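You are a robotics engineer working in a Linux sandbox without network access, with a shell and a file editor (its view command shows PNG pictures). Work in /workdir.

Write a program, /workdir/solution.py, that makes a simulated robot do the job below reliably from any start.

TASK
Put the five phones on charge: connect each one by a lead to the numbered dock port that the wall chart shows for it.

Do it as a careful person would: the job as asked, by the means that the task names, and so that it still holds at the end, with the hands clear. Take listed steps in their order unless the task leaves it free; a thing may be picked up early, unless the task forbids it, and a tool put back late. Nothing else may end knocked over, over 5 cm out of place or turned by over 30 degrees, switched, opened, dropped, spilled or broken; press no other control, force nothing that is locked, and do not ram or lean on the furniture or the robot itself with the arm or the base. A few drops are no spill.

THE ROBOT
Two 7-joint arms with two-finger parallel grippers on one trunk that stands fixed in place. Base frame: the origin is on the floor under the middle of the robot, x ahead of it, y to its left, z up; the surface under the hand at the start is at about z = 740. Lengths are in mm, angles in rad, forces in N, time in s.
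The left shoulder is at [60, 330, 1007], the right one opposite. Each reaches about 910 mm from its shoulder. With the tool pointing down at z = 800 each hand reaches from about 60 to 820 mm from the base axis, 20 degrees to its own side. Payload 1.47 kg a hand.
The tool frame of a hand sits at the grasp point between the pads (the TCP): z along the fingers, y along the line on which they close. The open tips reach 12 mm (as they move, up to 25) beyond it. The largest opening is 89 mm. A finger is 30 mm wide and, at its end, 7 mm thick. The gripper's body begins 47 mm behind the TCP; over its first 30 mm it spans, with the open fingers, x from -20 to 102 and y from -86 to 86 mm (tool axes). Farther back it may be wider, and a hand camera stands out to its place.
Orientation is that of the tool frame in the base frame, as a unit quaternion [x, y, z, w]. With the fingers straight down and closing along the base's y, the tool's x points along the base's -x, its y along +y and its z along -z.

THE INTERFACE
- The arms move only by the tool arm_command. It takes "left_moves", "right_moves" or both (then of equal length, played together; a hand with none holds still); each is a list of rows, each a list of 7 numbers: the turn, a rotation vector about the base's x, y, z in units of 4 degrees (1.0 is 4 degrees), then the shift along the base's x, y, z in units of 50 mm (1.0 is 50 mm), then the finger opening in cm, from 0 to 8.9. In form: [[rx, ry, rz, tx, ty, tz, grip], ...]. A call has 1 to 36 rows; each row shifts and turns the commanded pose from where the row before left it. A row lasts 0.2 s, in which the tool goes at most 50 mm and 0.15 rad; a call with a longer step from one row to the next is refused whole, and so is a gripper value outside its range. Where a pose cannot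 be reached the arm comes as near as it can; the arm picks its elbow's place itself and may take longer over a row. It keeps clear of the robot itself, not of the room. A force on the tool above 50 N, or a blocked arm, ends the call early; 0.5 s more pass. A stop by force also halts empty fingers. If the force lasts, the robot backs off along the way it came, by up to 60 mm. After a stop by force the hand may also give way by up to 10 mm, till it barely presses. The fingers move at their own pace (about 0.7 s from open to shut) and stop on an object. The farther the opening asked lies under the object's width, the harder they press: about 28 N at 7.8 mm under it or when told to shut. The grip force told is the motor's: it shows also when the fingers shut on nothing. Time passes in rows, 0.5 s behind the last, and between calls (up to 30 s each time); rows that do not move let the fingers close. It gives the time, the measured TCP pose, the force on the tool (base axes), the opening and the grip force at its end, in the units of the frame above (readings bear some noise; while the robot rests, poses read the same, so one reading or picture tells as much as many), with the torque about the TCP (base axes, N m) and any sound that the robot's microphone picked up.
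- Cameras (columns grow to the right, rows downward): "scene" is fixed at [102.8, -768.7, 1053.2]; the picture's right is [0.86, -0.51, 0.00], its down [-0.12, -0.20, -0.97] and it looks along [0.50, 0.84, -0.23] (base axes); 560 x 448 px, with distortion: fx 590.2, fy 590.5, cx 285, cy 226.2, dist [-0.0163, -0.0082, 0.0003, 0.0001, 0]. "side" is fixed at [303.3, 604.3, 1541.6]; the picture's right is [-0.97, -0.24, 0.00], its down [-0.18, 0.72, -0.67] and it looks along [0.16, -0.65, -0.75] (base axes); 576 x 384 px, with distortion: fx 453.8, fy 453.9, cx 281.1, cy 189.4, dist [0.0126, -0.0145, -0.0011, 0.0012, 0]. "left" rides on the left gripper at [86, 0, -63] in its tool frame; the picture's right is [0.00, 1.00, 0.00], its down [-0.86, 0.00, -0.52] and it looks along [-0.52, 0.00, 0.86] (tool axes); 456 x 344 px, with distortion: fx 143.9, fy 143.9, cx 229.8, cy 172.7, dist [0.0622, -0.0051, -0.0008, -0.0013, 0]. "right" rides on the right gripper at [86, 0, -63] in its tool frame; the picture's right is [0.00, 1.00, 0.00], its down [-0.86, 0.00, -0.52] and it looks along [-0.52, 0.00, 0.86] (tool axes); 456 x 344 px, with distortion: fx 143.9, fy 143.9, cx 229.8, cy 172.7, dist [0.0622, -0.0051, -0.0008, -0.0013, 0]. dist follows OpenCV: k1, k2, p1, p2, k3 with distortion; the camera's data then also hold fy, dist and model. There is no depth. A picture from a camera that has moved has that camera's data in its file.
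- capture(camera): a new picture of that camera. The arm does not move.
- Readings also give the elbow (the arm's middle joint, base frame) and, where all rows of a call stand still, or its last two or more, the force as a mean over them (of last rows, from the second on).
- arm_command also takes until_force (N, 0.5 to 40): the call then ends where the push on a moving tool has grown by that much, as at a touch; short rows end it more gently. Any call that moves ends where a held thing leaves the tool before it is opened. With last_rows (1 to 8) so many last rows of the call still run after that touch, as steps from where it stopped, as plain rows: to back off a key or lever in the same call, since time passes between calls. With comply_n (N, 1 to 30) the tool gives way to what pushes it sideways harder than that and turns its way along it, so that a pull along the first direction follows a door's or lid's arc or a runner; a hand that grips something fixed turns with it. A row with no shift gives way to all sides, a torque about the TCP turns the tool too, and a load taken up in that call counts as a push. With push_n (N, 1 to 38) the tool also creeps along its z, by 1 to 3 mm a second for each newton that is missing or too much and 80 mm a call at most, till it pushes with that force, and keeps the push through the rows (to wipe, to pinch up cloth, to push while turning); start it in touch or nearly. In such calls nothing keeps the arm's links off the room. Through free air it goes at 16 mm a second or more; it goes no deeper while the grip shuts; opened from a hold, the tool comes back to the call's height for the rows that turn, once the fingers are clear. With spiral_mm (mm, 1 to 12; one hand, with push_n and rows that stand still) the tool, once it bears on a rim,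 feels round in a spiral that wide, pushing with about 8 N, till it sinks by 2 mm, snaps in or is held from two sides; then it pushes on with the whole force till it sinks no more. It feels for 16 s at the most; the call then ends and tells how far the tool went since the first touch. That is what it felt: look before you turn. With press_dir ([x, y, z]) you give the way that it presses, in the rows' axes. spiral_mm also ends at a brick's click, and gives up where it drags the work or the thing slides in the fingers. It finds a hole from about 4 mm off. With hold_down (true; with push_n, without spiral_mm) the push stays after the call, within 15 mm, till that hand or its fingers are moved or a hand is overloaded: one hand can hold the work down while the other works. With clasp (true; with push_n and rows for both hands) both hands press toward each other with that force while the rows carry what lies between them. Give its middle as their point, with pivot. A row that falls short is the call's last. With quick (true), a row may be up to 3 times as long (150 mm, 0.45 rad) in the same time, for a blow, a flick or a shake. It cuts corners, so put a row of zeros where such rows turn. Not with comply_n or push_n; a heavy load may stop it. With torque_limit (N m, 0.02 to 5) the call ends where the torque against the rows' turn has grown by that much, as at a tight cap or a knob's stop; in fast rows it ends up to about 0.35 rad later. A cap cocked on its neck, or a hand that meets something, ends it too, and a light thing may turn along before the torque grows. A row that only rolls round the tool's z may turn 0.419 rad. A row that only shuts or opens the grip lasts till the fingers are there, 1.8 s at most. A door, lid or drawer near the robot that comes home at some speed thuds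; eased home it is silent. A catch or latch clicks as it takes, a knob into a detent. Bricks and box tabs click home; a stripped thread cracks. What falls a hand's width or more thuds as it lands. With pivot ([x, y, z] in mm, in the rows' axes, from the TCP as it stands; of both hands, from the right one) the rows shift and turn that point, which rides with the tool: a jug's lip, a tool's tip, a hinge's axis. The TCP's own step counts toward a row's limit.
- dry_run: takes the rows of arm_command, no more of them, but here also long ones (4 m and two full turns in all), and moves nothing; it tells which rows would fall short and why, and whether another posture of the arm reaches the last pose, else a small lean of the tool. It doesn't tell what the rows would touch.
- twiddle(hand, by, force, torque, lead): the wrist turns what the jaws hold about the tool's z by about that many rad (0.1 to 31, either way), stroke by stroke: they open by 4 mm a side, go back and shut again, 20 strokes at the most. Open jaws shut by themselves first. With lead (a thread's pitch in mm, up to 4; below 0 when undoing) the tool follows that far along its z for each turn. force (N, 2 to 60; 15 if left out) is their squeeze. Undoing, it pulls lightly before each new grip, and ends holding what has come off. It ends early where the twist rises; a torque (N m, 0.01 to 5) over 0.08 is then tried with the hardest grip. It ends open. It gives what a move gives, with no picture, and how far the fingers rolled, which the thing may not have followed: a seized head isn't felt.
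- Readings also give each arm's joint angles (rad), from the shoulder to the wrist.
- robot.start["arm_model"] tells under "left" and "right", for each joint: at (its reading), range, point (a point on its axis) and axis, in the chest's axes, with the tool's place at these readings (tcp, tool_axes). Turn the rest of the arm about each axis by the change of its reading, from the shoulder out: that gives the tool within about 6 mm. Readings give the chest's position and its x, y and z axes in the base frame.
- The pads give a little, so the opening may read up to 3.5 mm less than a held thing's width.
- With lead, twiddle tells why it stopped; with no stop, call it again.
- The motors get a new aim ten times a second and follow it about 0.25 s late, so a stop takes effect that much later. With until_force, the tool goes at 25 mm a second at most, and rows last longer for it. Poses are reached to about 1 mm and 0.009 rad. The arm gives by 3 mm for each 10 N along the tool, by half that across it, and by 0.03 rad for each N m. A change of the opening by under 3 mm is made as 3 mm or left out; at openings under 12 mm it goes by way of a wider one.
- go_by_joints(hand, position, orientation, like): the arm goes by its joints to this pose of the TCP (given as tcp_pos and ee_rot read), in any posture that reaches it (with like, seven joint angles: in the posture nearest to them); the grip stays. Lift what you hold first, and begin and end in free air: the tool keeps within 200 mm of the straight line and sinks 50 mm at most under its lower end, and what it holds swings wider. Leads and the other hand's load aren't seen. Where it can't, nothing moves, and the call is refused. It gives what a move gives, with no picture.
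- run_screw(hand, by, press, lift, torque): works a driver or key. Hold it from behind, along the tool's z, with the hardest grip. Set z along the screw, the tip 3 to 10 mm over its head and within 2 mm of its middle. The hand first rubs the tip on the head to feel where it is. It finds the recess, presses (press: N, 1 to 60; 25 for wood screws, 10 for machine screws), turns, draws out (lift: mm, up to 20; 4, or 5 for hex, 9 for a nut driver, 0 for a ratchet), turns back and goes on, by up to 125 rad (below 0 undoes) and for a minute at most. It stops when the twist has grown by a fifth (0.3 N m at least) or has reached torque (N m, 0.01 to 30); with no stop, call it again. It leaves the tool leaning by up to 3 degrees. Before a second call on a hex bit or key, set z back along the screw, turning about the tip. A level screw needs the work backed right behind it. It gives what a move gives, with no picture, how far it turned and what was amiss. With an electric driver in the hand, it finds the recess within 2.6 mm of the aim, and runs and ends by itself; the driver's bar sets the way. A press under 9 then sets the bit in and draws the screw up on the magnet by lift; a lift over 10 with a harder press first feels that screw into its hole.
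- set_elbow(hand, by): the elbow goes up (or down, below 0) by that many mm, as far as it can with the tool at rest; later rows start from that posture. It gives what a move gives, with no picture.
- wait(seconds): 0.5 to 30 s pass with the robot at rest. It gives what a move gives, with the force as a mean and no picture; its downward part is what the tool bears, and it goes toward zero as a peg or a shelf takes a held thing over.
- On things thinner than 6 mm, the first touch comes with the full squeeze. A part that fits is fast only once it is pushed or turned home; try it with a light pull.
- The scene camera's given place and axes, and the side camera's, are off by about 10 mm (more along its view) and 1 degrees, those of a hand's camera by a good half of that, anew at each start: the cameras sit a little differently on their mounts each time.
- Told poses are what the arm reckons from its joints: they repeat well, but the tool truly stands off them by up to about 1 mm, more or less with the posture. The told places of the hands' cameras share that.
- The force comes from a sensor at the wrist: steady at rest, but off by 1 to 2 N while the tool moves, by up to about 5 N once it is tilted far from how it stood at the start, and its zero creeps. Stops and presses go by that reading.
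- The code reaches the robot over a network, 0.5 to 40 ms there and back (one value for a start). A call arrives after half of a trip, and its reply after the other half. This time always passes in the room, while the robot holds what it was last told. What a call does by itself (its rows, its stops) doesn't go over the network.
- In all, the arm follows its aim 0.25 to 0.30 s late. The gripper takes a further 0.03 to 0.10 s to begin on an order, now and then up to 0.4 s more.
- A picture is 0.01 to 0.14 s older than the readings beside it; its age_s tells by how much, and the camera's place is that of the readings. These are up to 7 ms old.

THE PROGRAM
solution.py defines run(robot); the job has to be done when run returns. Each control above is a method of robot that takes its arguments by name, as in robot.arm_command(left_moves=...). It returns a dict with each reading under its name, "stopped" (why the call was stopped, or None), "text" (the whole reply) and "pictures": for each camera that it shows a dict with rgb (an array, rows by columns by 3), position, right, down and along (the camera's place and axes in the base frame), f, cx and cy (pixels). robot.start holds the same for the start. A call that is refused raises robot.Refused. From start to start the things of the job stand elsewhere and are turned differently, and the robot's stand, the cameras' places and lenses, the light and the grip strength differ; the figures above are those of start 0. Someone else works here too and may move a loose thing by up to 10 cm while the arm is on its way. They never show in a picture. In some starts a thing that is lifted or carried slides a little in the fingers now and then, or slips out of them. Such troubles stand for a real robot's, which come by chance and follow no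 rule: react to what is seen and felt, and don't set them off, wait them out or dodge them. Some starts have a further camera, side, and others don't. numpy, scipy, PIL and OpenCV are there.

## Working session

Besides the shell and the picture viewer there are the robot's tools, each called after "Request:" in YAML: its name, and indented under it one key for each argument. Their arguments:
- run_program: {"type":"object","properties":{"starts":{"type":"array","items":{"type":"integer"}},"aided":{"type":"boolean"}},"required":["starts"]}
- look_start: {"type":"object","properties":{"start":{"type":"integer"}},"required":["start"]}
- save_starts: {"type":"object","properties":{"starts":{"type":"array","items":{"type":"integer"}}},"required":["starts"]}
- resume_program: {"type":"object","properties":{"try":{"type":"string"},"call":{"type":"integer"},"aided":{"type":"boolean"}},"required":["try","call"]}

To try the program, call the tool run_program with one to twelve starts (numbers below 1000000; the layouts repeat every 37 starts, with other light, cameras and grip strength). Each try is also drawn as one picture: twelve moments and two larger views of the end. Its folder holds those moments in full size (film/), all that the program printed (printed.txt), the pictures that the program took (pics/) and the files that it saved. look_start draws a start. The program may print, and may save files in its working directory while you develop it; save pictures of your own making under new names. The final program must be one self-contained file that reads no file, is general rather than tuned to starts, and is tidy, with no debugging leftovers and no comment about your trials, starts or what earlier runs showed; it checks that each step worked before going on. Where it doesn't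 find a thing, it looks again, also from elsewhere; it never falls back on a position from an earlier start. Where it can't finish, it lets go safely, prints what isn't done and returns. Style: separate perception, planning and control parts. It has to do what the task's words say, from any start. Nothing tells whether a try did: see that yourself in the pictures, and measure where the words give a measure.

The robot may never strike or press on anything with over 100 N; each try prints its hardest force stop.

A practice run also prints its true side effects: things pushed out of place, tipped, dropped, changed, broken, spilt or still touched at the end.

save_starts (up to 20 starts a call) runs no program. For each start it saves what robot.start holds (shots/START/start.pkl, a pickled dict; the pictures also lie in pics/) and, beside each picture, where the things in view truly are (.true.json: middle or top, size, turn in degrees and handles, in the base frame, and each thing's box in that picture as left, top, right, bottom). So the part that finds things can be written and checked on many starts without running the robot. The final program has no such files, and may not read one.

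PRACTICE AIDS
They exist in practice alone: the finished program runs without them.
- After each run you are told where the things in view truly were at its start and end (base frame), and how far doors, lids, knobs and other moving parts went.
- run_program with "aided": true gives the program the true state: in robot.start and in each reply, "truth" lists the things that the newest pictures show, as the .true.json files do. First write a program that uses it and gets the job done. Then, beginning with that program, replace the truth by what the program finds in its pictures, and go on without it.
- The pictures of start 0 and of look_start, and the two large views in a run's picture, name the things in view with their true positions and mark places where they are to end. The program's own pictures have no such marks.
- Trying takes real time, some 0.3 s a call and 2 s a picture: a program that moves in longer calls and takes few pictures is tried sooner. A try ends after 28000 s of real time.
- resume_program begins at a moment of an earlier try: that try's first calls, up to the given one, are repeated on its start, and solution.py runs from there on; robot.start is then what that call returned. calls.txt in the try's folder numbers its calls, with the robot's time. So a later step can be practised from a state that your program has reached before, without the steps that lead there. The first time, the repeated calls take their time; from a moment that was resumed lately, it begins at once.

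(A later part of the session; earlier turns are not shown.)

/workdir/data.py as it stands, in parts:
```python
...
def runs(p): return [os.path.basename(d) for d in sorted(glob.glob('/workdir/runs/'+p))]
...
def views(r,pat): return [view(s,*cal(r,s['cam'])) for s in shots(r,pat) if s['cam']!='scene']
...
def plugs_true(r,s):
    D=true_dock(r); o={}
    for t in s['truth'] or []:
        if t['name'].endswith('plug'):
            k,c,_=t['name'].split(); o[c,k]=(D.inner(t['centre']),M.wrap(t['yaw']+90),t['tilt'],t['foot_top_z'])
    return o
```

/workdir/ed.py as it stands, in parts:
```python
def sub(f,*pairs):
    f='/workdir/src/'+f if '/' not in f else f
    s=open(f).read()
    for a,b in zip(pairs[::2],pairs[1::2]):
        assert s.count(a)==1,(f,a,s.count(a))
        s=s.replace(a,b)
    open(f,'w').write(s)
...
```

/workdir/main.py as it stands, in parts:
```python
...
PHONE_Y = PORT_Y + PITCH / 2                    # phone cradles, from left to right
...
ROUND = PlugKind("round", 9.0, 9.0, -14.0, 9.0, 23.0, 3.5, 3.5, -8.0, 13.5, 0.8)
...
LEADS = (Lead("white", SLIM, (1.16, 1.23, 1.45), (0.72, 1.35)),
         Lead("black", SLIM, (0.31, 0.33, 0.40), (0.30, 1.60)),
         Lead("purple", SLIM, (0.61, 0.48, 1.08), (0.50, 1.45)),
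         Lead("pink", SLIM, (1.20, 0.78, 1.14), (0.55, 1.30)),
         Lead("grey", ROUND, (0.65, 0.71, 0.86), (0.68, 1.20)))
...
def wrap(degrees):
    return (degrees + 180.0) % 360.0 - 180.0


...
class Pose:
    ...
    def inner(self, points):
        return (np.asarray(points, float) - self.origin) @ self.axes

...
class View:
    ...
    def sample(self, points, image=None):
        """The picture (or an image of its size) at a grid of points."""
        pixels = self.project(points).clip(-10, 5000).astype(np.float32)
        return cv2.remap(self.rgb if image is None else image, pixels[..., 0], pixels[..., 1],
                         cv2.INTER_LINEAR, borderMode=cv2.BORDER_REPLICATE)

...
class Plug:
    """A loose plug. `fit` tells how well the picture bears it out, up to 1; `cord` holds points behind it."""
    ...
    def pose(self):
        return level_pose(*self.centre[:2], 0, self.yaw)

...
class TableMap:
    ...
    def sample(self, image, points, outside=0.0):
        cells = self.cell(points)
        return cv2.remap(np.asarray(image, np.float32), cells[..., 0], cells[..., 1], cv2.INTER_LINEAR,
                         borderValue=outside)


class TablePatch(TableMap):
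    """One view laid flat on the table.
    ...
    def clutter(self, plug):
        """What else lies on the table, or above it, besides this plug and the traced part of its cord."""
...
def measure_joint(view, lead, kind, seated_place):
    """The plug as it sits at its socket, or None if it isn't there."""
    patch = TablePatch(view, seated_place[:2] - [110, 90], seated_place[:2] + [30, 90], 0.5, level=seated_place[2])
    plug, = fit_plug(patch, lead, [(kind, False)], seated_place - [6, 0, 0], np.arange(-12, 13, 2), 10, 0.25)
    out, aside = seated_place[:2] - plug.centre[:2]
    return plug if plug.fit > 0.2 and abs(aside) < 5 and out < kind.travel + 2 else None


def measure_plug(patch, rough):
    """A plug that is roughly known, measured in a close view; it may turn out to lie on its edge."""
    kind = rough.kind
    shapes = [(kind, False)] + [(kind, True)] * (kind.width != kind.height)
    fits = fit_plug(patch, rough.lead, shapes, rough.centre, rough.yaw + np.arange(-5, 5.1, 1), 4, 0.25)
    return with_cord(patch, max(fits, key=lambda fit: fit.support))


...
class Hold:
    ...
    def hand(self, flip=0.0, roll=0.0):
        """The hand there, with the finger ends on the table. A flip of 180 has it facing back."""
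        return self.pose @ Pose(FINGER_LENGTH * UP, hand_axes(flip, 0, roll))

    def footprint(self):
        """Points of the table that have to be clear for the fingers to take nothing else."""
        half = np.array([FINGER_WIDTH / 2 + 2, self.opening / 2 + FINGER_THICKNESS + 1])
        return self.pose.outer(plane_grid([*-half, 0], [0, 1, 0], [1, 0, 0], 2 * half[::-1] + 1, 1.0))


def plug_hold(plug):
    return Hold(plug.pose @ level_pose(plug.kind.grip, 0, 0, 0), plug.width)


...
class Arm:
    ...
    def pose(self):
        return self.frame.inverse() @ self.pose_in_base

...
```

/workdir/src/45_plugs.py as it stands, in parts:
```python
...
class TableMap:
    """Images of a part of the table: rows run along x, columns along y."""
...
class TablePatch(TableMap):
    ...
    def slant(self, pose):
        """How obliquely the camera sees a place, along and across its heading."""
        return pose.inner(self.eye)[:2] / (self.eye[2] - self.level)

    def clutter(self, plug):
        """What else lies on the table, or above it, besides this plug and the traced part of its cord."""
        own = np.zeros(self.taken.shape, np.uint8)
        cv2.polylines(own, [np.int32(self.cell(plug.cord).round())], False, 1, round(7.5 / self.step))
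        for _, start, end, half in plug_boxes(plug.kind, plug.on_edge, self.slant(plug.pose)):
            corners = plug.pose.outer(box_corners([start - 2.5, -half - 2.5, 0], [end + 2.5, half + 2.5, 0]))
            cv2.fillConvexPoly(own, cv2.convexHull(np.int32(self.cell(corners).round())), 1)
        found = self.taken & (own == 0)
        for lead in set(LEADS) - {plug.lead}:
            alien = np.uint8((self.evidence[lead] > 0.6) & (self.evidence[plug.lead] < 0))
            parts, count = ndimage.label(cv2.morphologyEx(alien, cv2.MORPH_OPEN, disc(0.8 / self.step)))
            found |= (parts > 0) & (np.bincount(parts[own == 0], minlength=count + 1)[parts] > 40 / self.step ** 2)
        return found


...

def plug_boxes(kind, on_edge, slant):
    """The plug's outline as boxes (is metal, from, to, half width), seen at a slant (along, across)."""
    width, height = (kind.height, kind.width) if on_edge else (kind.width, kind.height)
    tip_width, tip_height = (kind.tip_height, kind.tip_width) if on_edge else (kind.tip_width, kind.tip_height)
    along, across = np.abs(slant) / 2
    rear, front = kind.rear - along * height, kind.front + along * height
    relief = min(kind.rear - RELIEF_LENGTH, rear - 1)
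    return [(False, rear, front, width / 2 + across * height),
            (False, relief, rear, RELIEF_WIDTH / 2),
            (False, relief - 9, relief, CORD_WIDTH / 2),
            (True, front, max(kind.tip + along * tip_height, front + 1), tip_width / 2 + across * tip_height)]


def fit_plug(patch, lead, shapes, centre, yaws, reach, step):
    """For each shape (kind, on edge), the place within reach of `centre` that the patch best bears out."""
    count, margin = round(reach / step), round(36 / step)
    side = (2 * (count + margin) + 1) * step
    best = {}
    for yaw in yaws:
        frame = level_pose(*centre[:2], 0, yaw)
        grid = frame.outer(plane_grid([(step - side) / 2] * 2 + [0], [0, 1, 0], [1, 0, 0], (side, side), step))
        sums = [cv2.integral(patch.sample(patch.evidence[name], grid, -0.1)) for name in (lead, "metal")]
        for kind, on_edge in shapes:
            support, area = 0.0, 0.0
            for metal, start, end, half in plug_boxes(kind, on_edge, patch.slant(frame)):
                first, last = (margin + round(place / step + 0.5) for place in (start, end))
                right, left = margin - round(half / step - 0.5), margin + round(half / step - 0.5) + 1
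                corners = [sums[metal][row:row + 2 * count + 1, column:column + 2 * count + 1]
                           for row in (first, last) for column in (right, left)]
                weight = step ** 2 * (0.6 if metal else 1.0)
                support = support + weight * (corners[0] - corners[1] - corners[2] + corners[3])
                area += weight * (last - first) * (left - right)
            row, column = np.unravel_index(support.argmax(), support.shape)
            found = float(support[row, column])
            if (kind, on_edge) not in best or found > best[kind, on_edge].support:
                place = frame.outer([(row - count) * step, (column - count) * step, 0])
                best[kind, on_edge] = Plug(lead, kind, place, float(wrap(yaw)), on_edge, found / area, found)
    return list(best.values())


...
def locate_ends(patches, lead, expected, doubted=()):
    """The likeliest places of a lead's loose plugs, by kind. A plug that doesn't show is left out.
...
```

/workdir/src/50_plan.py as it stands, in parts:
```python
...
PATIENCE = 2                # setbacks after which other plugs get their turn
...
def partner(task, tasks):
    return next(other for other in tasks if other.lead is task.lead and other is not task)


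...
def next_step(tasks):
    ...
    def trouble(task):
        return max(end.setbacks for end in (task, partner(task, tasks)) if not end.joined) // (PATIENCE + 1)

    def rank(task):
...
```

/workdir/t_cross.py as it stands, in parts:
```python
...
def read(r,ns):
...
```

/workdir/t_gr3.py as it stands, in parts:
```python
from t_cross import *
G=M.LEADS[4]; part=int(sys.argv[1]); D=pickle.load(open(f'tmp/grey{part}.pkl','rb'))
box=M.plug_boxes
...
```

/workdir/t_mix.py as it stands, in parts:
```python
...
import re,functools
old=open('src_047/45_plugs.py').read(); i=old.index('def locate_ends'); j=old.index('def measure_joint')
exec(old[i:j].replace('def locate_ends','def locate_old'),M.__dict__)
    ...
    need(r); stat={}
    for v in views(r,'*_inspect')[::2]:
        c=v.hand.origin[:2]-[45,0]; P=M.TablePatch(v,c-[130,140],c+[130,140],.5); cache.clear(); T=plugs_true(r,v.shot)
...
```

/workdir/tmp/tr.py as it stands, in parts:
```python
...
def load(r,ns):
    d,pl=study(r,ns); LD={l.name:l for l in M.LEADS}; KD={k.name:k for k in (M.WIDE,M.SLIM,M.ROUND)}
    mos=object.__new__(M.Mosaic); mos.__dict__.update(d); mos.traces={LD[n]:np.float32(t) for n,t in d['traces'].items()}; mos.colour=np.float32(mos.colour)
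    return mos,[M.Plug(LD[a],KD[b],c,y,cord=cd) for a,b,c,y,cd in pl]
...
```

```bash
cd /workdir && cat > e1.py <<'EOF'
from ed import *
sub('45_plugs.py','''    along, across = np.abs(slant) / 2
''','''    along, across = np.abs(slant) / 2
    if kind is ROUND:
        across = (np.hypot(1, slant[1]) - 1) / 2    # a cylinder hardly looks wider from the side
''')
sub('50_plan.py','''        return max(end.setbacks for end in (task, partner(task, tasks)) if not end.joined) // (PATIENCE + 1)
''','''        ends = [end for end in (task, partner(task, tasks)) if not end.joined]
        return max(max(end.setbacks, end.shifts - PATIENCE) for end in ends) // (PATIENCE + 1)
''')
EOF
python e1.py && python mk.py && cat > t_gr4.py <<'EOF'
from t_cross import *
G=M.LEADS[4]; part=int(sys.argv[1]); D=pickle.load(open(f'tmp/grey{part}.pkl','rb'))
new=M.plug_boxes; s=open('src_044/45_plugs.py').read(); ns=dict(M.__dict__); exec(s[s.index('def plug_boxes'):s.index('def fit_plug')],ns); old=ns['plug_boxes']
stat={}
for r,g,T,Ps in D:
    for P in Ps:
        P.grid=M.TableMap(P.low,P.high,P.step,P.level).grid
        P.evidence={G:np.float32(P.evidence['grey']),'metal':np.float32(P.evidence['metal'])}; P.traces={G:np.float32(P.traces['grey'])}
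    for nm,f in (('old',old),('new',new)):
        M.plug_boxes=f
        F=M.locate_ends(Ps,G,{M.WIDE:None,M.ROUND:None},[t[0]*[1,1,0] for k,t in T.items() if k[0]!='grey'])
        e=[(k.name,np.linalg.norm((p.centre-T['grey',k.name][0])[:2]).round(1),abs(M.wrap(p.yaw-T['grey',k.name][1])).round()) for k,p in F.items() if ('grey',k.name) in T]
        bad=len(F)<2 or any(x[1]>8 or x[2]>25 for x in e)
        stat.setdefault(nm,[]).append([x[1:] for x in e if x[0]=='round'][0] if not bad else (np.nan,np.nan))
        if bad: print(r,g,nm,e,flush=True)
for k,v in stat.items(): print(k,len(v),np.nanmean(v,0),np.nanmax(v,0))
EOF
(python t_gr4.py 0 > tmp/m1.txt &) ; python t_gr4.py 1; sleep 10; cat tmp/m1.txt
```

```text
Traceback (most recent call last):
  File "/workdir/t_gr4.py", line 12, in <module>
    e=[(k.name,np.linalg.norm((p.centre-T['grey',k.name][0])[:2]).round(1),abs(M.wrap(p.yaw-T['grey',k.name][1])).round()) for k,p in F.items() if ('grey',k.name) in T]
                                                                           ^^^^^^^^^^^^^^^^^^^^^^^^^^^^^^^^^^^^^^^^^^^^
AttributeError: 'float' object has no attribute 'round'
Traceback (most recent call last):
  File "/workdir/t_gr4.py", line 12, in <module>
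    e=[(k.name,np.linalg.norm((p.centre-T['grey',k.name][0])[:2]).round(1),abs(M.wrap(p.yaw-T['grey',k.name][1])).round()) for k,p in F.items() if ('grey',k.name) in T]
                                                                           ^^^^^^^^^^^^^^^^^^^^^^^^^^^^^^^^^^^^^^^^^^^^
AttributeError: 'float' object has no attribute 'round'
```

```bash
cd /workdir && sed -i "s/abs(M.wrap(p.yaw-T\['grey',k.name\]\[1\])).round()/round(abs(M.wrap(p.yaw-T['grey',k.name][1])))/" t_gr4.py; python t_gr4.py 0 > tmp/m1.txt & cd /workdir; python t_gr4.py 1; wait; cat tmp/m1.txt
```

```text
old 98 [1.24 0.79] [2.5 4. ]
new 98 [1.07 0.62] [2.5 2. ]
048_start587 1 old [('wide', np.float64(1.2), 2)]
old 98 [1.13 0.86] [2.5 4. ]
new 98 [0.98 0.71] [2.4 2. ]
```

```bash
cd /workdir && cat > t_gr5.py <<'EOF'
from t_cross import *
G=M.LEADS[4]
new=M.plug_boxes; s=open('src_044/45_plugs.py').read(); ns=dict(M.__dict__); exec(s[s.index('def plug_boxes'):s.index('def fit_plug')],ns); old=ns['plug_boxes']
I={'old':[],'new':[]}; J={'old':[],'new':[]}
for r in [x for p in sys.argv[1:] for x in runs(p)]:
    for v in views(r,'*_inspect'):
        t=plugs_true(r,v.shot).get(('grey','round'))
        if t is None or t[0][2]>12 or abs(t[0][1]-v.hand.origin[1])>32 or abs(t[0][0]+45-v.hand.origin[0])>15: continue
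        c=t[0][:2]; P=M.TablePatch(v,c-[130,140],c+[130,140],.5)
        for nm,f in (('old',old),('new',new)):
            M.plug_boxes=f; p=M.measure_plug(P,M.Plug(G,M.ROUND,t[0]*[1,1,0]+[1,1,0],t[1]+1)); e=p.pose.inner(t[0])
            I[nm].append([e[0],e[1],M.wrap(p.yaw-t[1]),p.fit,P.sample(P.clutter(p),M.plug_hold(p).footprint()).sum()])
    for v in views(r,'*_look_at_joint'):
        if abs(v.hand.origin[1]-M.PHONE_Y[4])>3: continue
        seat=np.array([M.PHONE_FACE_X+M.ROUND.travel-M.ROUND.tip,M.PHONE_Y[4],M.PHONE_SOCKET_Z])
        for nm,f in (('old',old),('new',new)):
            M.plug_boxes=f; p=M.measure_joint(v,G,M.ROUND,seat); J[nm].append([np.nan]*4 if p is None else [*(seat-p.centre)[:2],p.yaw,p.fit])
for D in (I,J):
    for k,v in D.items(): print(k,len(v),'mean',np.mean(v,0),'std',np.std(v,0),'min',np.min(v,0),'max',np.max(v,0))
EOF
python t_gr5.py '047*' '048*' > tmp/m1.txt & cd /workdir; python t_gr5.py '042*' '044*'; wait; cat tmp/m1.txt; python mk.py final && cmp main.py solution.py && python tmp/lint.py; wc -l solution.py
```

```text
old 42 mean [ 0.78  0.03 -0.02  0.58  0.  ] std [0.52 0.48 0.74 0.05 0.  ] min [-0.83 -1.12 -1.    0.44  0.  ] max [2.   1.34 3.   0.71 0.  ]
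new 42 mean [ 0.78  0.03 -0.07  0.59  0.  ] std [0.52 0.47 0.59 0.05 0.  ] min [-0.83 -1.12 -1.    0.46  0.  ] max [2.   1.34 1.   0.71 0.  ]
old 20 mean [ 0.62 -0.09 -0.1   0.51] std [0.81 0.6  0.44 0.08] min [-0.52 -1.75 -2.    0.35] max [2.5  0.5  0.   0.64]
new 20 mean [ 0.62 -0.09 -0.1   0.51] std [0.81 0.6  0.44 0.08] min [-0.52 -1.75 -2.    0.35] max [2.5  0.5  0.   0.64]
old 41 mean [ 0.63 -0.16  0.29  0.55  3.24] std [ 1.02  0.51  1.11  0.08 20.48] min [-5.   -1.75 -3.    0.37  0.  ] max [  1.65   0.93   6.     0.74 132.78]
new 41 mean [ 0.62 -0.16  0.32  0.57  3.24] std [ 1.02  0.5   1.    0.08 20.48] min [-5.   -1.75 -1.    0.42  0.  ] max [  1.65   0.72   6.     0.74 132.78]
old 15 mean [0.33 0.1  0.   0.52] std [0.38 0.58 0.   0.07] min [-0.25 -1.    0.    0.29] max [1.   1.   0.   0.59]
new 15 mean [0.33 0.1  0.   0.52] std [0.38 0.58 0.   0.07] min [-0.25 -1.    0.    0.29] max [1.   1.   0.   0.59]
unused ['_', '__iter__', '__matmul__', '__post_init__', '__str__', 'run']
1982 Counter({100: 51, 105: 46, 110: 34, 115: 23, 120: 2})
1981 solution.py
```

```bash
cd /workdir && cp -r src src_049 && cp solution.py tmp/solution_049.py && cat src/00_head.py src/20_geometry.py src/30_view.py src/35_dock.py; sed -n '/^def locate_ends/,$p' src/45_plugs.py
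```

```text
"""Put five phones on charge: lead each one to the dock port that the wall chart gives it.

Parts: known things, geometry, perception, planning, control, and the job itself.
Lengths are in mm, forces in N and angles in degrees unless a name says otherwise.

The dock frame has its origin on the table, under the middle of the dock's face:
x points into the dock, y along it to the left and z up.
"""
from dataclasses import dataclass, field, replace
from itertools import combinations, product

import cv2
import numpy as np
from scipy import ndimage
from scipy.optimize import least_squares, linear_sum_assignment
from scipy.spatial.transform import Rotation


# ======================================================================================
# Geometry
# ======================================================================================

UP = np.array([0.0, 0.0, 1.0])


def turn(axis, degrees):
    return Rotation.from_euler(axis, degrees, degrees=True).as_matrix()


def heading(yaw):
    return np.array([np.cos(np.radians(yaw)), np.sin(np.radians(yaw)), 0.0])


def wrap(degrees):
    return (degrees + 180.0) % 360.0 - 180.0


def hand_axes(yaw=0.0, tilt=0.0, roll=0.0):
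    """Tool axes: fingers down and the camera behind them, then tilted ahead, rolled and yawed."""
    return turn("z", yaw) @ turn("x", roll) @ turn("y", -tilt) @ np.diag([-1.0, 1.0, -1.0])


@dataclass
class Pose:
    """A frame, given by its origin and its axes (columns) in an outer frame."""
    origin: np.ndarray
    axes: np.ndarray

    def __post_init__(self):
        self.origin = np.array(self.origin, float)

    def outer(self, points):
        return np.asarray(points, float) @ self.axes.T + self.origin

    def inner(self, points):
        return (np.asarray(points, float) - self.origin) @ self.axes

    def __matmul__(self, other):
        return Pose(self.outer(other.origin), self.axes @ other.axes)

    def inverse(self):
        return Pose(self.inner(np.zeros(3)), self.axes.T)

    def shifted(self, by):
        return Pose(self.origin + by, self.axes)

    def at_height(self, z):
        return Pose([*self.origin[:2], z], self.axes)


def level_pose(x, y, z, yaw):
    return Pose([x, y, z], turn("z", yaw))


class Kinematics:
    """One arm's model: finds a posture, elbow out and clear of the joint limits, for a pose."""

    EASY_POSTURE = np.array([-0.5, 0.7, 1.0, 2.2, -0.8, 0.9, -2.0])
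    STIFFNESS = np.array([0.0, 0.5, 1.0, 0.0, 0.0, 0.0, 0.0])
    LIMIT_MARGIN = 0.55

    def __init__(self, start, side):
        model = start["arm_model"][side]
        self.chest = Pose(start["chest position"], np.array(start["chest axes"]).T)
        self.at = np.array(model["at"])
        self.axis = np.array(model["axis"]) / np.linalg.norm(model["axis"], axis=1)[:, None]
        self.point = np.array(model["point"])
        self.low, self.high = np.array(model["range"]).T
        self.low[[1, 5]] = 0.0  # shoulder and wrist stay on one side of their singular postures
        axes = Rotation.from_matrix(np.array(model["tool_axes"]).T).as_matrix()
        self.tool = Pose(model["tcp"], axes)

    def _forward(self, joints):
        """The tool's pose and its Jacobian, in the chest's axes."""
        turns = Rotation.from_rotvec(self.axis * (joints - self.at)[:, None]).as_matrix()
        frame, axes, points = Pose(np.zeros(3), np.eye(3)), [], []
        for rotation, axis, point in zip(turns, self.axis, self.point):
            axes.append(frame.axes @ axis)
            points.append(frame.outer(point))
            frame = frame @ Pose(point - rotation @ point, rotation)
        tool = frame @ self.tool
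        return tool, np.vstack([np.cross(axes, tool.origin - points).T, np.transpose(axes)])

    def posture(self, pose):
        """Joint angles for a pose in the base frame and the least room to a limit (rad), or None."""
        goal = self.chest.inverse() @ pose
        weight = np.repeat([0.1, 30.0], 3)

        def crowding(joints):
            return (np.maximum(joints - self.high + self.LIMIT_MARGIN, 0)
                    + np.minimum(joints - self.low - self.LIMIT_MARGIN, 0))

        def residual(joints):
            tool = self._forward(joints)[0]
            miss = np.r_[tool.origin - goal.origin,
                         Rotation.from_matrix(tool.axes @ goal.axes.T).as_rotvec()]
            return np.r_[weight * miss, 0.1 * self.STIFFNESS * (joints - self.EASY_POSTURE),
                         0.4 * crowding(joints)]

        def jacobian(joints):
            return np.vstack([weight[:, None] * self._forward(joints)[1], np.diag(0.1 * self.STIFFNESS),
                              np.diag(0.4 * (crowding(joints) != 0))])

        for wrist in (-2.0, 1.0):
            seed = np.r_[self.EASY_POSTURE[:6], wrist]
            fit = least_squares(residual, seed, jacobian, bounds=(self.low, self.high), max_nfev=60,
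                                ftol=1e-5)
            if np.abs(fit.fun[:6]).max() < 0.1:
                return fit.x, float(np.minimum(fit.x - self.low, self.high - fit.x).min())
        return None

# ======================================================================================
# Perception: cameras
# ======================================================================================

CAMERA_IN_HAND = np.array([86.3, 0.0, -62.9])


def plane_grid(origin, across, down, size, step):
    """Points of a plane, rows by columns by 3, starting at its origin."""
    columns, rows = (np.arange(round(length / step)) * step for length in size)
    return (np.asarray(origin, float) + columns[None, :, None] * np.asarray(across, float)
            + rows[:, None, None] * np.asarray(down, float))


class View:
    """A picture of a hand's camera, with the means to look up points of the room in it."""

    def __init__(self, picture, hand_in_base, opening, frame, mount):
        self.rgb = picture["rgb"].astype(np.float32)
        self.grey = self.rgb.mean(axis=2)
        self.focal = np.array([picture["f"], picture.get("fy", picture["f"])])
        self.centre = np.array([picture["cx"], picture["cy"]])
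        self.distortion = np.array(picture.get("dist", np.zeros(5)), float)
        self.hand_in_base, self.opening = hand_in_base, opening
        told = np.array([picture["right"], picture["down"], picture["along"]]).T
        self.told_axes = hand_in_base.axes.T @ Rotation.from_matrix(told).as_matrix()
        self.place(frame, mount)

    def place(self, frame, mount):
        """Work in this frame, with this error of the mount (shift and turn in the hand's axes)."""
        tweak = Rotation.from_rotvec(np.radians(mount[3:])).as_matrix()
        self.hand = frame.inverse() @ self.hand_in_base
        self.camera = self.hand @ Pose(CAMERA_IN_HAND + mount[:3], tweak @ self.told_axes)
        return self

    def project(self, points):
        ray = self.camera.inner(points)
        depth = np.maximum(ray[..., 2], 1e-3)
        x, y = ray[..., 0] / depth, ray[..., 1] / depth
        k1, k2, p1, p2, k3 = self.distortion
        r2 = np.minimum(x * x + y * y, 6.0)
        gain = 1 + r2 * (k1 + r2 * (k2 + r2 * k3))
        bent = np.stack([x * gain + 2 * p1 * x * y + p2 * (r2 + 2 * x * x),
                         y * gain + 2 * p2 * x * y + p1 * (r2 + 2 * y * y)], axis=-1)
        return bent * self.focal + self.centre

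    def sample(self, points, image=None):
        """The picture (or an image of its size) at a grid of points."""
        pixels = self.project(points).clip(-10, 5000).astype(np.float32)
        return cv2.remap(self.rgb if image is None else image, pixels[..., 0], pixels[..., 1],
                         cv2.INTER_LINEAR, borderMode=cv2.BORDER_REPLICATE)

    def shows(self, points):
        """Which points lie in the picture and aren't hidden by the gripper."""
        pixels = self.project(points)
        inside = ((pixels > 2) & (pixels < np.array(self.grey.shape[::-1]) - 3)).all(axis=-1)
        eye = self.hand.inner(self.camera.origin)
        ray = self.hand.inner(points) - eye
        reach = (FINGER_WIDTH / 2 - eye[0]) / np.minimum(ray[..., 0], -1e-6)
        y, z = eye[1] + reach * ray[..., 1], eye[2] + reach * ray[..., 2]
        outline = np.interp(FINGER_LENGTH - z + 2, *FINGER_PROFILE, right=400) + 4
        return inside & ~((z < FINGER_LENGTH + 2) & (np.abs(y) < self.opening / 2 + outline))


def find_edges(view, points, normals, along, reach):
    """Where the picture turns from dark to light near each point, on the way along its normal."""
    pixels = view.project(points)
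    tangent = view.project(points + 0.5 * along) - pixels
    across = tangent[:, ::-1] * [-1, 1] / np.linalg.norm(tangent, axis=1)[:, None]
    across *= np.sign(((view.project(points + 0.5 * normals) - pixels) * across).sum(axis=1))[:, None]
    steps = np.arange(-reach - 2, reach + 2.01, 0.25)
    line = pixels[:, None] + steps[None, :, None] * across[:, None]
    profile = ndimage.map_coordinates(view.grey, [line[..., 1], line[..., 0]], order=3, mode="nearest")
    slope = 4 * ndimage.gaussian_filter1d(profile, 2.0, axis=1, order=1)
    best = slope[:, 8:-8].argmax(axis=1) + 8
    before, peak, after = (slope[np.arange(len(best)), best + k] for k in (-1, 0, 1))
    offset = steps[best] + 0.125 * (before - after) / np.minimum(before - 2 * peak + after, -1e-6)
    good = (peak > 0.08 * np.median(view.grey)) & (best > 8) & (best < len(steps) - 9)
    return pixels + offset[:, None] * across, across, good


# ======================================================================================
# Perception: the dock, which also serves to calibrate the cameras
# ======================================================================================

def search_dock(view, around, span, yaws, step):
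    """The frame near `around` in which the row of dark labels fits best, and their least contrast."""
    length = (BAYS + 0.5) * PITCH
    log_grey = np.log(view.grey + 8)
    best = (-np.inf, None, 0.0)
    for yaw in yaws:
        frame = around @ level_pose(0, 0, 0, yaw)
        grid = plane_grid([-span[0], -span[1] - length / 2, 0], [0, 1, 0], [1, 0, 0],
                          (2 * span[1] + length, 2 * span[0]), step)
        levels = [frame.outer(grid + z * UP) for z in LABEL_Z + np.array([-7, 0, 7])]
        shade = np.array([view.sample(level, log_grey) for level in levels])
        seen = view.shows(levels[1])
        dark = ndimage.uniform_filter1d(shade, round(58 / step), axis=2).max(axis=0)
        light = ndimage.uniform_filter1d(shade, round(28 / step), axis=2).mean(axis=0)
        count = round(2 * span[1] / step)

        def at(image, y):
            first = round((length / 2 + y) / step)
            return image[:, first:first + count]

        contrasts = []
        for y in PORT_Y:
            beside = np.minimum(at(light, y - PITCH / 2), at(light, y + PITCH / 2))
            contrasts.append(np.where(at(seen, y), beside - at(dark, y), 0.0))
        least = np.min(contrasts, axis=0)
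        score = np.mean(contrasts, axis=0) + 0.5 * least
        row, column = np.unravel_index(score.argmax(), score.shape)
        if score[row, column] > best[0]:
            origin = frame.outer([row * step - span[0], column * step - span[1], 0])
            best = (score[row, column], Pose(origin, frame.axes), float(least[row, column]))
    return best[1:]


def label_outline():
    """Points on the rims of the labels, their outward normals and the rims' directions."""
    rim = [([0, a * LABEL_WIDTH, side * LABEL_HEIGHT / 2], [0, 0, side], [0, 1, 0])
           for a in np.linspace(-0.42, 0.42, 10) for side in (1, -1)]
    rim += [([0, side * LABEL_WIDTH / 2, a * LABEL_HEIGHT], [0, side, 0], [0, 0, 1])
            for a in np.linspace(-0.33, 0.33, 6) for side in (1, -1)]
    points, normals, along = (np.array(part, float) for part in zip(*rim))
    centres = np.array([[0, y, LABEL_Z] for y in PORT_Y])
    return ((centres[:, None] + points).reshape(-1, 3), np.tile(normals, (BAYS, 1)),
            np.tile(along, (BAYS, 1)))


def finger_outline(opening):
    """Points on the outer rims of the fingers in the hand's frame, with normals and directions."""
    rim, x = [], FINGER_WIDTH / 2
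    for side in (1, -1):
        inner = side * opening / 2
        rim += [([x, inner + side * FINGER_THICKNESS, z], [0, side, 0], [0, 0, 1])
                for z in np.linspace(11, 23, 7)]
        rim += [([x, inner + side * KNUCKLE_THICKNESS, z], [0, side, 0], [0, 0, 1])
                for z in np.linspace(-8, 4, 7)]
        rim += [([x, inner + side * y, FINGER_LENGTH], [0, 0, 1], [0, 1, 0])
                for y in np.linspace(2, 5, 7)]
    return tuple(np.array(part, float) for part in zip(*rim))


def search_mount(view):
    """The rough shift of the camera on its mount, from a view of the fingers against the table."""
    points, normals, _ = finger_outline(view.opening)
    steps = np.arange(-16, 16.1, 1.0)
    shifts = np.stack(np.meshgrid(steps, steps, steps), axis=-1).reshape(-1, 3)
    score = -0.002 * (shifts ** 2).sum(axis=1) / 25
    for part in np.array_split(np.arange(len(shifts)), 4):
        outside, inside = (view.sample(view.hand.outer(points + gap * normals - shifts[part, None]),
                                       np.log(view.grey + 20)) for gap in (1.2, -1.2))
        score[part] += (outside - inside).mean(axis=1)
    return np.r_[shifts[score.argmax()], 0, 0, 0]


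def calibrate(label_views, finger_view, dock):
    """Fit the dock's frame and the camera's mount to the rims of the labels and of the fingers.

    Returns the frame, the mount and the typical misfit in pixels.
    """
    labels, fingers = label_outline(), finger_outline(finger_view.opening)

    def unpack(state):
        return dock @ level_pose(*state[:4]), state[4:]

    def observe_labels(view, reach):
        pixels, across, good = find_edges(view, *labels, reach)
        good &= view.shows(labels[0])
        return labels[0][good], pixels[good], across[good]

    def observe_fingers(reach):
        hand = finger_view.hand
        pixels, across, good = find_edges(finger_view, hand.outer(fingers[0]), fingers[1] @ hand.axes.T,
                                          fingers[2] @ hand.axes.T, reach)
        return fingers[0][good], pixels[good], across[good]

    def misfit(state, seen_labels, seen_fingers):
        frame, mount = unpack(state)
        parts = [((view.place(frame, mount).project(points) - pixels) * across).sum(axis=1)
                 for view, (points, pixels, across) in zip(label_views, seen_labels)]
        points, pixels, across = seen_fingers
        finger_view.place(frame, mount)
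        finger_part = ((finger_view.project(finger_view.hand.outer(points)) - pixels) * across).sum(axis=1)
        return np.concatenate(parts + [finger_part] * 12 + [mount / np.repeat([20.0, 3.0], 3)])

    state = np.r_[np.zeros(4), search_mount(finger_view.place(dock, np.zeros(6)))]
    seen = []
    for view in label_views:
        apparent = search_dock(view.place(*unpack(state)), level_pose(0, 0, 0, 0), (24, 24),
                               np.arange(-3, 3.1, 1), 1.0)[0]
        seen.append(observe_labels(view.place(dock @ apparent, state[4:]), 3.0))
    finger_view.place(*unpack(state))
    for scale, reach in ((1.5, 3.0), (1.0, 3.0), (0.5, 2.0), (0.4, 1.5), (0.4, 1.5)):
        state = least_squares(misfit, state, args=(seen, observe_fingers(reach)), loss="soft_l1",
                              f_scale=scale).x
        seen = [observe_labels(view.place(*unpack(state)), reach) for view in label_views]
        finger_view.place(*unpack(state))
    rim = observe_fingers(1.5)
    enough = len(rim[0]) > len(fingers[0]) / 2 and min(len(points) for points, _, _ in seen) > 20
    return *unpack(state), float(np.median(np.abs(misfit(state, seen, rim)))) if enough else np.inf
def locate_ends(patches, lead, expected, doubted=()):
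    """The likeliest places of a lead's loose plugs, by kind. A plug that doesn't show is left out.

    `expected` maps each kind to the plug as last known, or to None. Places in `doubted` count less.
    """
    options = {kind: [(0.0, 0.0, None, None)] for kind in expected}
    for patch in patches if expected else ():
        for plug in find_plugs(patch, lead, [(kind, False) for kind in expected]):
            doubts = sum(np.linalg.norm(plug.centre - place) < 12 for place in doubted)
            if doubts < 3 and -TABLE_DEPTH < plug.centre[0] < -16:
                value = plug.support * 0.5 ** doubts / (1 + (patch.slant(plug.pose) ** 2).sum())
                stayed = {kind: 1.0 if before is None
                          else np.interp(np.linalg.norm(plug.centre - before.centre), [10, 60], [1, 0.7])
                          for kind, before in expected.items()}
                options[plug.kind].append((value * stayed[plug.kind], value * max(stayed.values()), plug, patch))

    def worth(choice):
        as_expected, as_either_end, plugs, _ = zip(*choice)
        if len(plugs) < 2 or any(plug is None for plug in plugs):
            return sum(as_expected)
        apart = np.linalg.norm(plugs[0].centre - plugs[1].centre)
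        return (max(sum(as_expected), 0.88 * sum(as_either_end))    # the two ends may have been mixed up before
                * np.interp(apart, [9, 10, 250, CORD_LENGTH], [0, 1, 1, 0.7]))

    best = max(product(*options.values()), key=worth) if expected else ()
    return {plug.kind: with_cord(patch, plug) for _, _, plug, patch in best if plug is not None}


def measure_joint(view, lead, kind, seated_place):
    """The plug as it sits at its socket, or None if it isn't there."""
    patch = TablePatch(view, seated_place[:2] - [110, 90], seated_place[:2] + [30, 90], 0.5, level=seated_place[2])
    plug, = fit_plug(patch, lead, [(kind, False)], seated_place - [6, 0, 0], np.arange(-12, 13, 2), 10, 0.25)
    out, aside = seated_place[:2] - plug.centre[:2]
    return plug if plug.fit > 0.2 and abs(aside) < 5 and out < kind.travel + 2 else None


def measure_plug(patch, rough):
    """A plug that is roughly known, measured in a close view; it may turn out to lie on its edge."""
    kind = rough.kind
    shapes = [(kind, False)] + [(kind, True)] * (kind.width != kind.height)
    fits = fit_plug(patch, rough.lead, shapes, rough.centre, rough.yaw + np.arange(-5, 5.1, 1), 4, 0.25)
    return with_cord(patch, max(fits, key=lambda fit: fit.support))


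def with_cord(table, plug, length=150.0, step=4.0):
    """The plug with points along its cord, from the relief on as far as it is seen on a map of the table."""
    likeness = table.traces[plug.lead]
    paths = plug.pose.outer([[[plug.kind.rear - RELIEF_LENGTH, 0, 0]]])
    yaws, scores = np.array([plug.yaw + 180.0]), np.zeros(1)
    bends = np.arange(-18.0, 18.1, 4.5)
    for _ in range(round(length / step)):
        yaws = (yaws[:, None] + bends).ravel()
        paths = np.repeat(paths, len(bends), axis=0)
        ends = paths[:, -1:] + step * np.c_[np.cos(np.radians(yaws)), np.sin(np.radians(yaws)), 0 * yaws][:, None]
        scores = (scores[:, None] - (bends / 22) ** 2).ravel() + table.sample(likeness, ends)[:, 0]
        order = np.argsort(-scores)
        _, distinct = np.unique(np.c_[ends[:, 0, :2], yaws / 6][order].round(), axis=0, return_index=True)
        best = order[np.sort(distinct)[:150]]
        paths, yaws, scores = np.concatenate([paths, ends], axis=1)[best], yaws[best], scores[best]
    seen = np.cumsum(table.sample(likeness, paths[:1])[0] - 0.05)
    return replace(plug, cord=paths[0, :int(seen.argmax()) + 1])


def evenly(line, step):
    """Points at even steps along a line through these points."""
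    lengths = np.r_[0, np.cumsum(np.linalg.norm(np.diff(line, axis=0), axis=1))]
    return np.transpose([np.interp(np.arange(0, lengths[-1], step), lengths, column) for column in line.T])


def whole_lead(mosaic, ends):
    """Points along a lead, half a millimetre apart, from one of its plugs to the other."""
    halves = [evenly(with_cord(mosaic, plug, 0.62 * CORD_LENGTH).line, 1.0) for plug in ends]
    gap = np.linalg.norm(halves[0][:, None] - halves[1], axis=-1)
    length = gap + np.add.outer(*(np.arange(len(half)) for half in halves))
    out, back = np.unravel_index((gap + 0.3 * np.abs(length - LEAD_LENGTH)).argmin(), gap.shape)
    return evenly(np.r_[halves[0][:out + 1], halves[1][back::-1]], 0.5)


@dataclass(eq=False)
class Crossing:
    """A place where one lead lies on another."""
    upper: Lead
    lower: Lead
    sure: float         # how plain it is which one is on top, up to 1
    depth: dict         # how far along the cord it is from each plug, by the plug's lead and kind


def cross_leads(mosaic, lines):
    """Where two traced leads cross. The upper one keeps its colour there."""
    def sides(line, points):
        along, offset = np.diff(line, axis=0)[:, None], points - line[:-1, None]
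        return np.sign(along[..., 0] * offset[..., 1] - along[..., 1] * offset[..., 0])

    def least_kept(colour, other_colour, index):
        own, foreign = np.median(colour, axis=0), np.median(other_colour, axis=0)
        near = colour[max(index - 12, 0):index + 13]
        return ((near - foreign) @ (own - foreign)).min() / np.sum((own - foreign) ** 2)

    leads, (first, second) = list(lines), lines.values()
    colours = [mosaic.sample(mosaic.colour, line[None])[0] for line in (first, second)]
    crossings = []
    for i, j in np.argwhere(np.diff(sides(first, second), axis=1) * np.diff(sides(second, first), axis=1).T):
        over = least_kept(*colours, i) - least_kept(*colours[::-1], j)
        depth = {}
        for lead, index in zip(leads, (i, j)):
            depth[lead, WIDE], depth[lead, lead.phone_plug] = index / 2, (len(lines[lead]) - index) / 2
        crossings.append(Crossing(*(leads if over > 0 else leads[::-1]), min(abs(over) / 0.4, 1.0), depth))
    return crossings


def find_crossings(patches, plugs):
    """All crossings among the leads that have both their plugs on the table."""
    mosaic = Mosaic(patches)
    ends = {lead: sorted((plug for plug in plugs if plug.lead is lead), key=lambda plug: plug.kind is not WIDE)
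            for lead in LEADS}
    lines = {lead: whole_lead(mosaic, pair) for lead, pair in ends.items() if len(pair) == 2}
    return [crossing for pair in combinations(lines.items(), 2) for crossing in cross_leads(mosaic, dict(pair))]
```

```bash
cd /workdir && cat src/40_chart.py; grep -n -i "open(\|pickle\|truth\|debug\|print(\|start [0-9]\|trial\|earlier run\|sleep" solution.py; python tmp/lint.py; python -m pyflakes solution.py 2>/dev/null | head
```

```text
# ======================================================================================
# Perception: which phone goes to which port
# ======================================================================================

def composite(views, grid, images=None):
    """A plane put together from the views that show each part of it most sharply, and where seen."""
    total, weights = 0.0, 1e-12
    for view, image in zip(views, images or [None] * len(views)):
        pixels = view.project(grid)
        down, across = np.gradient(pixels, axis=(0, 1))
        density = np.abs(down[..., 0] * across[..., 1] - down[..., 1] * across[..., 0])
        distance = np.linalg.norm(grid - view.camera.origin, axis=-1)
        weight = view.shows(grid) * (np.minimum(density, 4.0) * 200 / distance) ** 3
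        total = total + weight[..., None] * view.sample(grid, image)
        weights = weights + weight
    return total / weights[..., None], weights > 1e-11


def hue_of(rgb):
    return float(cv2.cvtColor(np.float32([[rgb]]), cv2.COLOR_RGB2HSV)[0, 0, 0])


def saturation(rgb):
    return (rgb.max(axis=-1) - rgb.min(axis=-1)) / (rgb.max(axis=-1) + 0.15)


def glyph(ink):
    """The tallest mark in an ink image (0 to 1), centred and scaled to a standard height."""
    marks, count = ndimage.label(ink > 0.45)
    if count == 0:
        return None
    boxes = ndimage.find_objects(marks)
    tallest = int(np.argmax([rows.stop - rows.start for rows, _ in boxes]))
    rows, columns = boxes[tallest]
    mark = np.float32(ink * ndimage.binary_dilation(marks == tallest + 1, iterations=3))
    scale = 32 / (rows.stop - rows.start)
    middle = np.array([columns.start + columns.stop - 1, rows.start + rows.stop - 1]) / 2
    warp = np.c_[scale * np.eye(2), np.array([14, 20]) - scale * middle]
    shape = cv2.GaussianBlur(cv2.warpAffine(mark, warp, (29, 41)), None, 1.0)
    shape -= shape.mean()
    return shape / np.linalg.norm(shape)


@dataclass
class Bay:
    """What is seen of one port's label and of the phone beside it."""
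    digit: np.ndarray
    hue: float
    socket_width: float


def socket_blob(views, y):
    """The dark opening in a phone's front: its y and its width, or None."""
    step = 0.25
    grid = plane_grid([PHONE_FACE_X, y - 12, PHONE_SOCKET_Z + 4], [0, 1, 0], [0, 0, -1], (24, 8), step)
    front, seen = composite(views, grid)
    profile = front.max(axis=-1)[8:-8].mean(axis=0)
    case = np.median(np.r_[profile[:16], profile[-16:]])
    if not seen.all() or profile.min() > 0.8 * case:
        return None
    depth = np.clip((case - profile) / (case - profile.min()) - 0.3, 0, 0.4) / 0.4
    return y - 12 + step * float(depth @ np.arange(len(depth)) / depth.sum()), step * float(depth.sum())


def read_bays(views):
    """The five bays from left to right, or None if a part of them can't be made out."""
    bays = []
    for port_y, phone_y in zip(PORT_Y, PHONE_Y):
        face, seen = composite(views, plane_grid([0, port_y + 52, LABEL_Z + 14], [0, -1, 0], [0, 0, -1],
                                                 (40, 28), 0.4))
        white = np.median(face[:, :35].reshape(-1, 3), axis=0)
        label = face[:, 52:].mean(axis=-1)
        dark, light = np.percentile(label, [15, 95])
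        front, _ = composite(views, plane_grid([PHONE_FACE_X, phone_y + 16, PHONE_SOCKET_Z + 3],
                                               [0, -1, 0], [0, 0, -1], (32, 6), 1.0))
        colour = np.median(front.reshape(-1, 3), axis=0) / white
        digit, socket = glyph(np.clip((label - dark) / (light - dark + 1), 0, 1)), socket_blob(views, phone_y)
        if not seen.all() or digit is None or socket is None or saturation(colour) < 0.25:
            return None
        bays.append(Bay(digit, hue_of(colour), socket[1]))
    return bays


def read_chart(view):
    """The chart's columns as (hue of the phone's picture, digit under it), or None."""
    grid = plane_grid([WALL_DISTANCE, 420, 480], [0, -1, 0], [0, 0, -1], (840, 440), 1.0)
    wall, seen = view.sample(grid), view.shows(grid)
    paper = cv2.blur(cv2.morphologyEx(cv2.blur(wall, (7, 7)), cv2.MORPH_CLOSE, np.ones((51, 51))), (21, 21))
    wall = wall / (paper + 1)
    blocks, _ = ndimage.label(ndimage.binary_opening((wall.min(axis=-1) < 0.65) & seen, np.ones((25, 15))))
    columns_read = []
    for rows, columns in ndimage.find_objects(blocks):
        icon = wall[rows, columns].reshape(-1, 3)
        tint = saturation(icon)
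        middle = (columns.start + columns.stop) // 2
        below = wall[rows.stop + 5:rows.stop + 150, max(middle - 26, 0):middle + 26].mean(axis=-1)
        if np.percentile(tint, 85) < 0.13 or len(icon) > 8000 or len(below) < 120:
            continue
        dark = np.percentile(below, 2)
        digit = glyph(np.clip((0.92 - below) / (0.93 - dark), 0, 1)) if dark < 0.6 else None
        if digit is not None:
            columns_read.append((hue_of(np.average(icon, axis=0, weights=tint ** 2)), digit))
    return columns_read if len(columns_read) == BAYS else None


def match_chart(bays, columns):
    """For each phone (by its bay) the bay of its port, or None if the match is doubtful."""
    hue_gap = np.abs(wrap(np.array([[bay.hue - hue for hue, _ in columns] for bay in bays])))
    likeness = np.array([[float((digit * bay.digit).sum()) for bay in bays] for _, digit in columns])
    phones, column_of = linear_sum_assignment(hue_gap ** 2)
    each, port_of = linear_sum_assignment(-likeness)
    if hue_gap[phones, column_of].max() > 25 or likeness[each, port_of].min() < 0.6:
        return None
    return [int(port_of[column]) for column in column_of]
985:    def footprint(self):
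1044:    holds = [replace(hold, crowding=float(patch.sample(clutter, hold.entry.footprint(), outside=1.0).sum()))
1160:        clear = patch.sample(room, plug_hold(place).footprint()[::3, ::3], outside=10.0)
1968:                print(f"Not seen to be home: {task}." if task.joined else f"Not done: {task}.")
1970:            print("Not done: no phone is on charge.")
1980:        print(f"Stopped: {reason!r}")
unused ['_', '__iter__', '__matmul__', '__post_init__', '__str__', 'run']
1982 Counter({100: 51, 105: 46, 110: 34, 115: 23, 120: 2})
```

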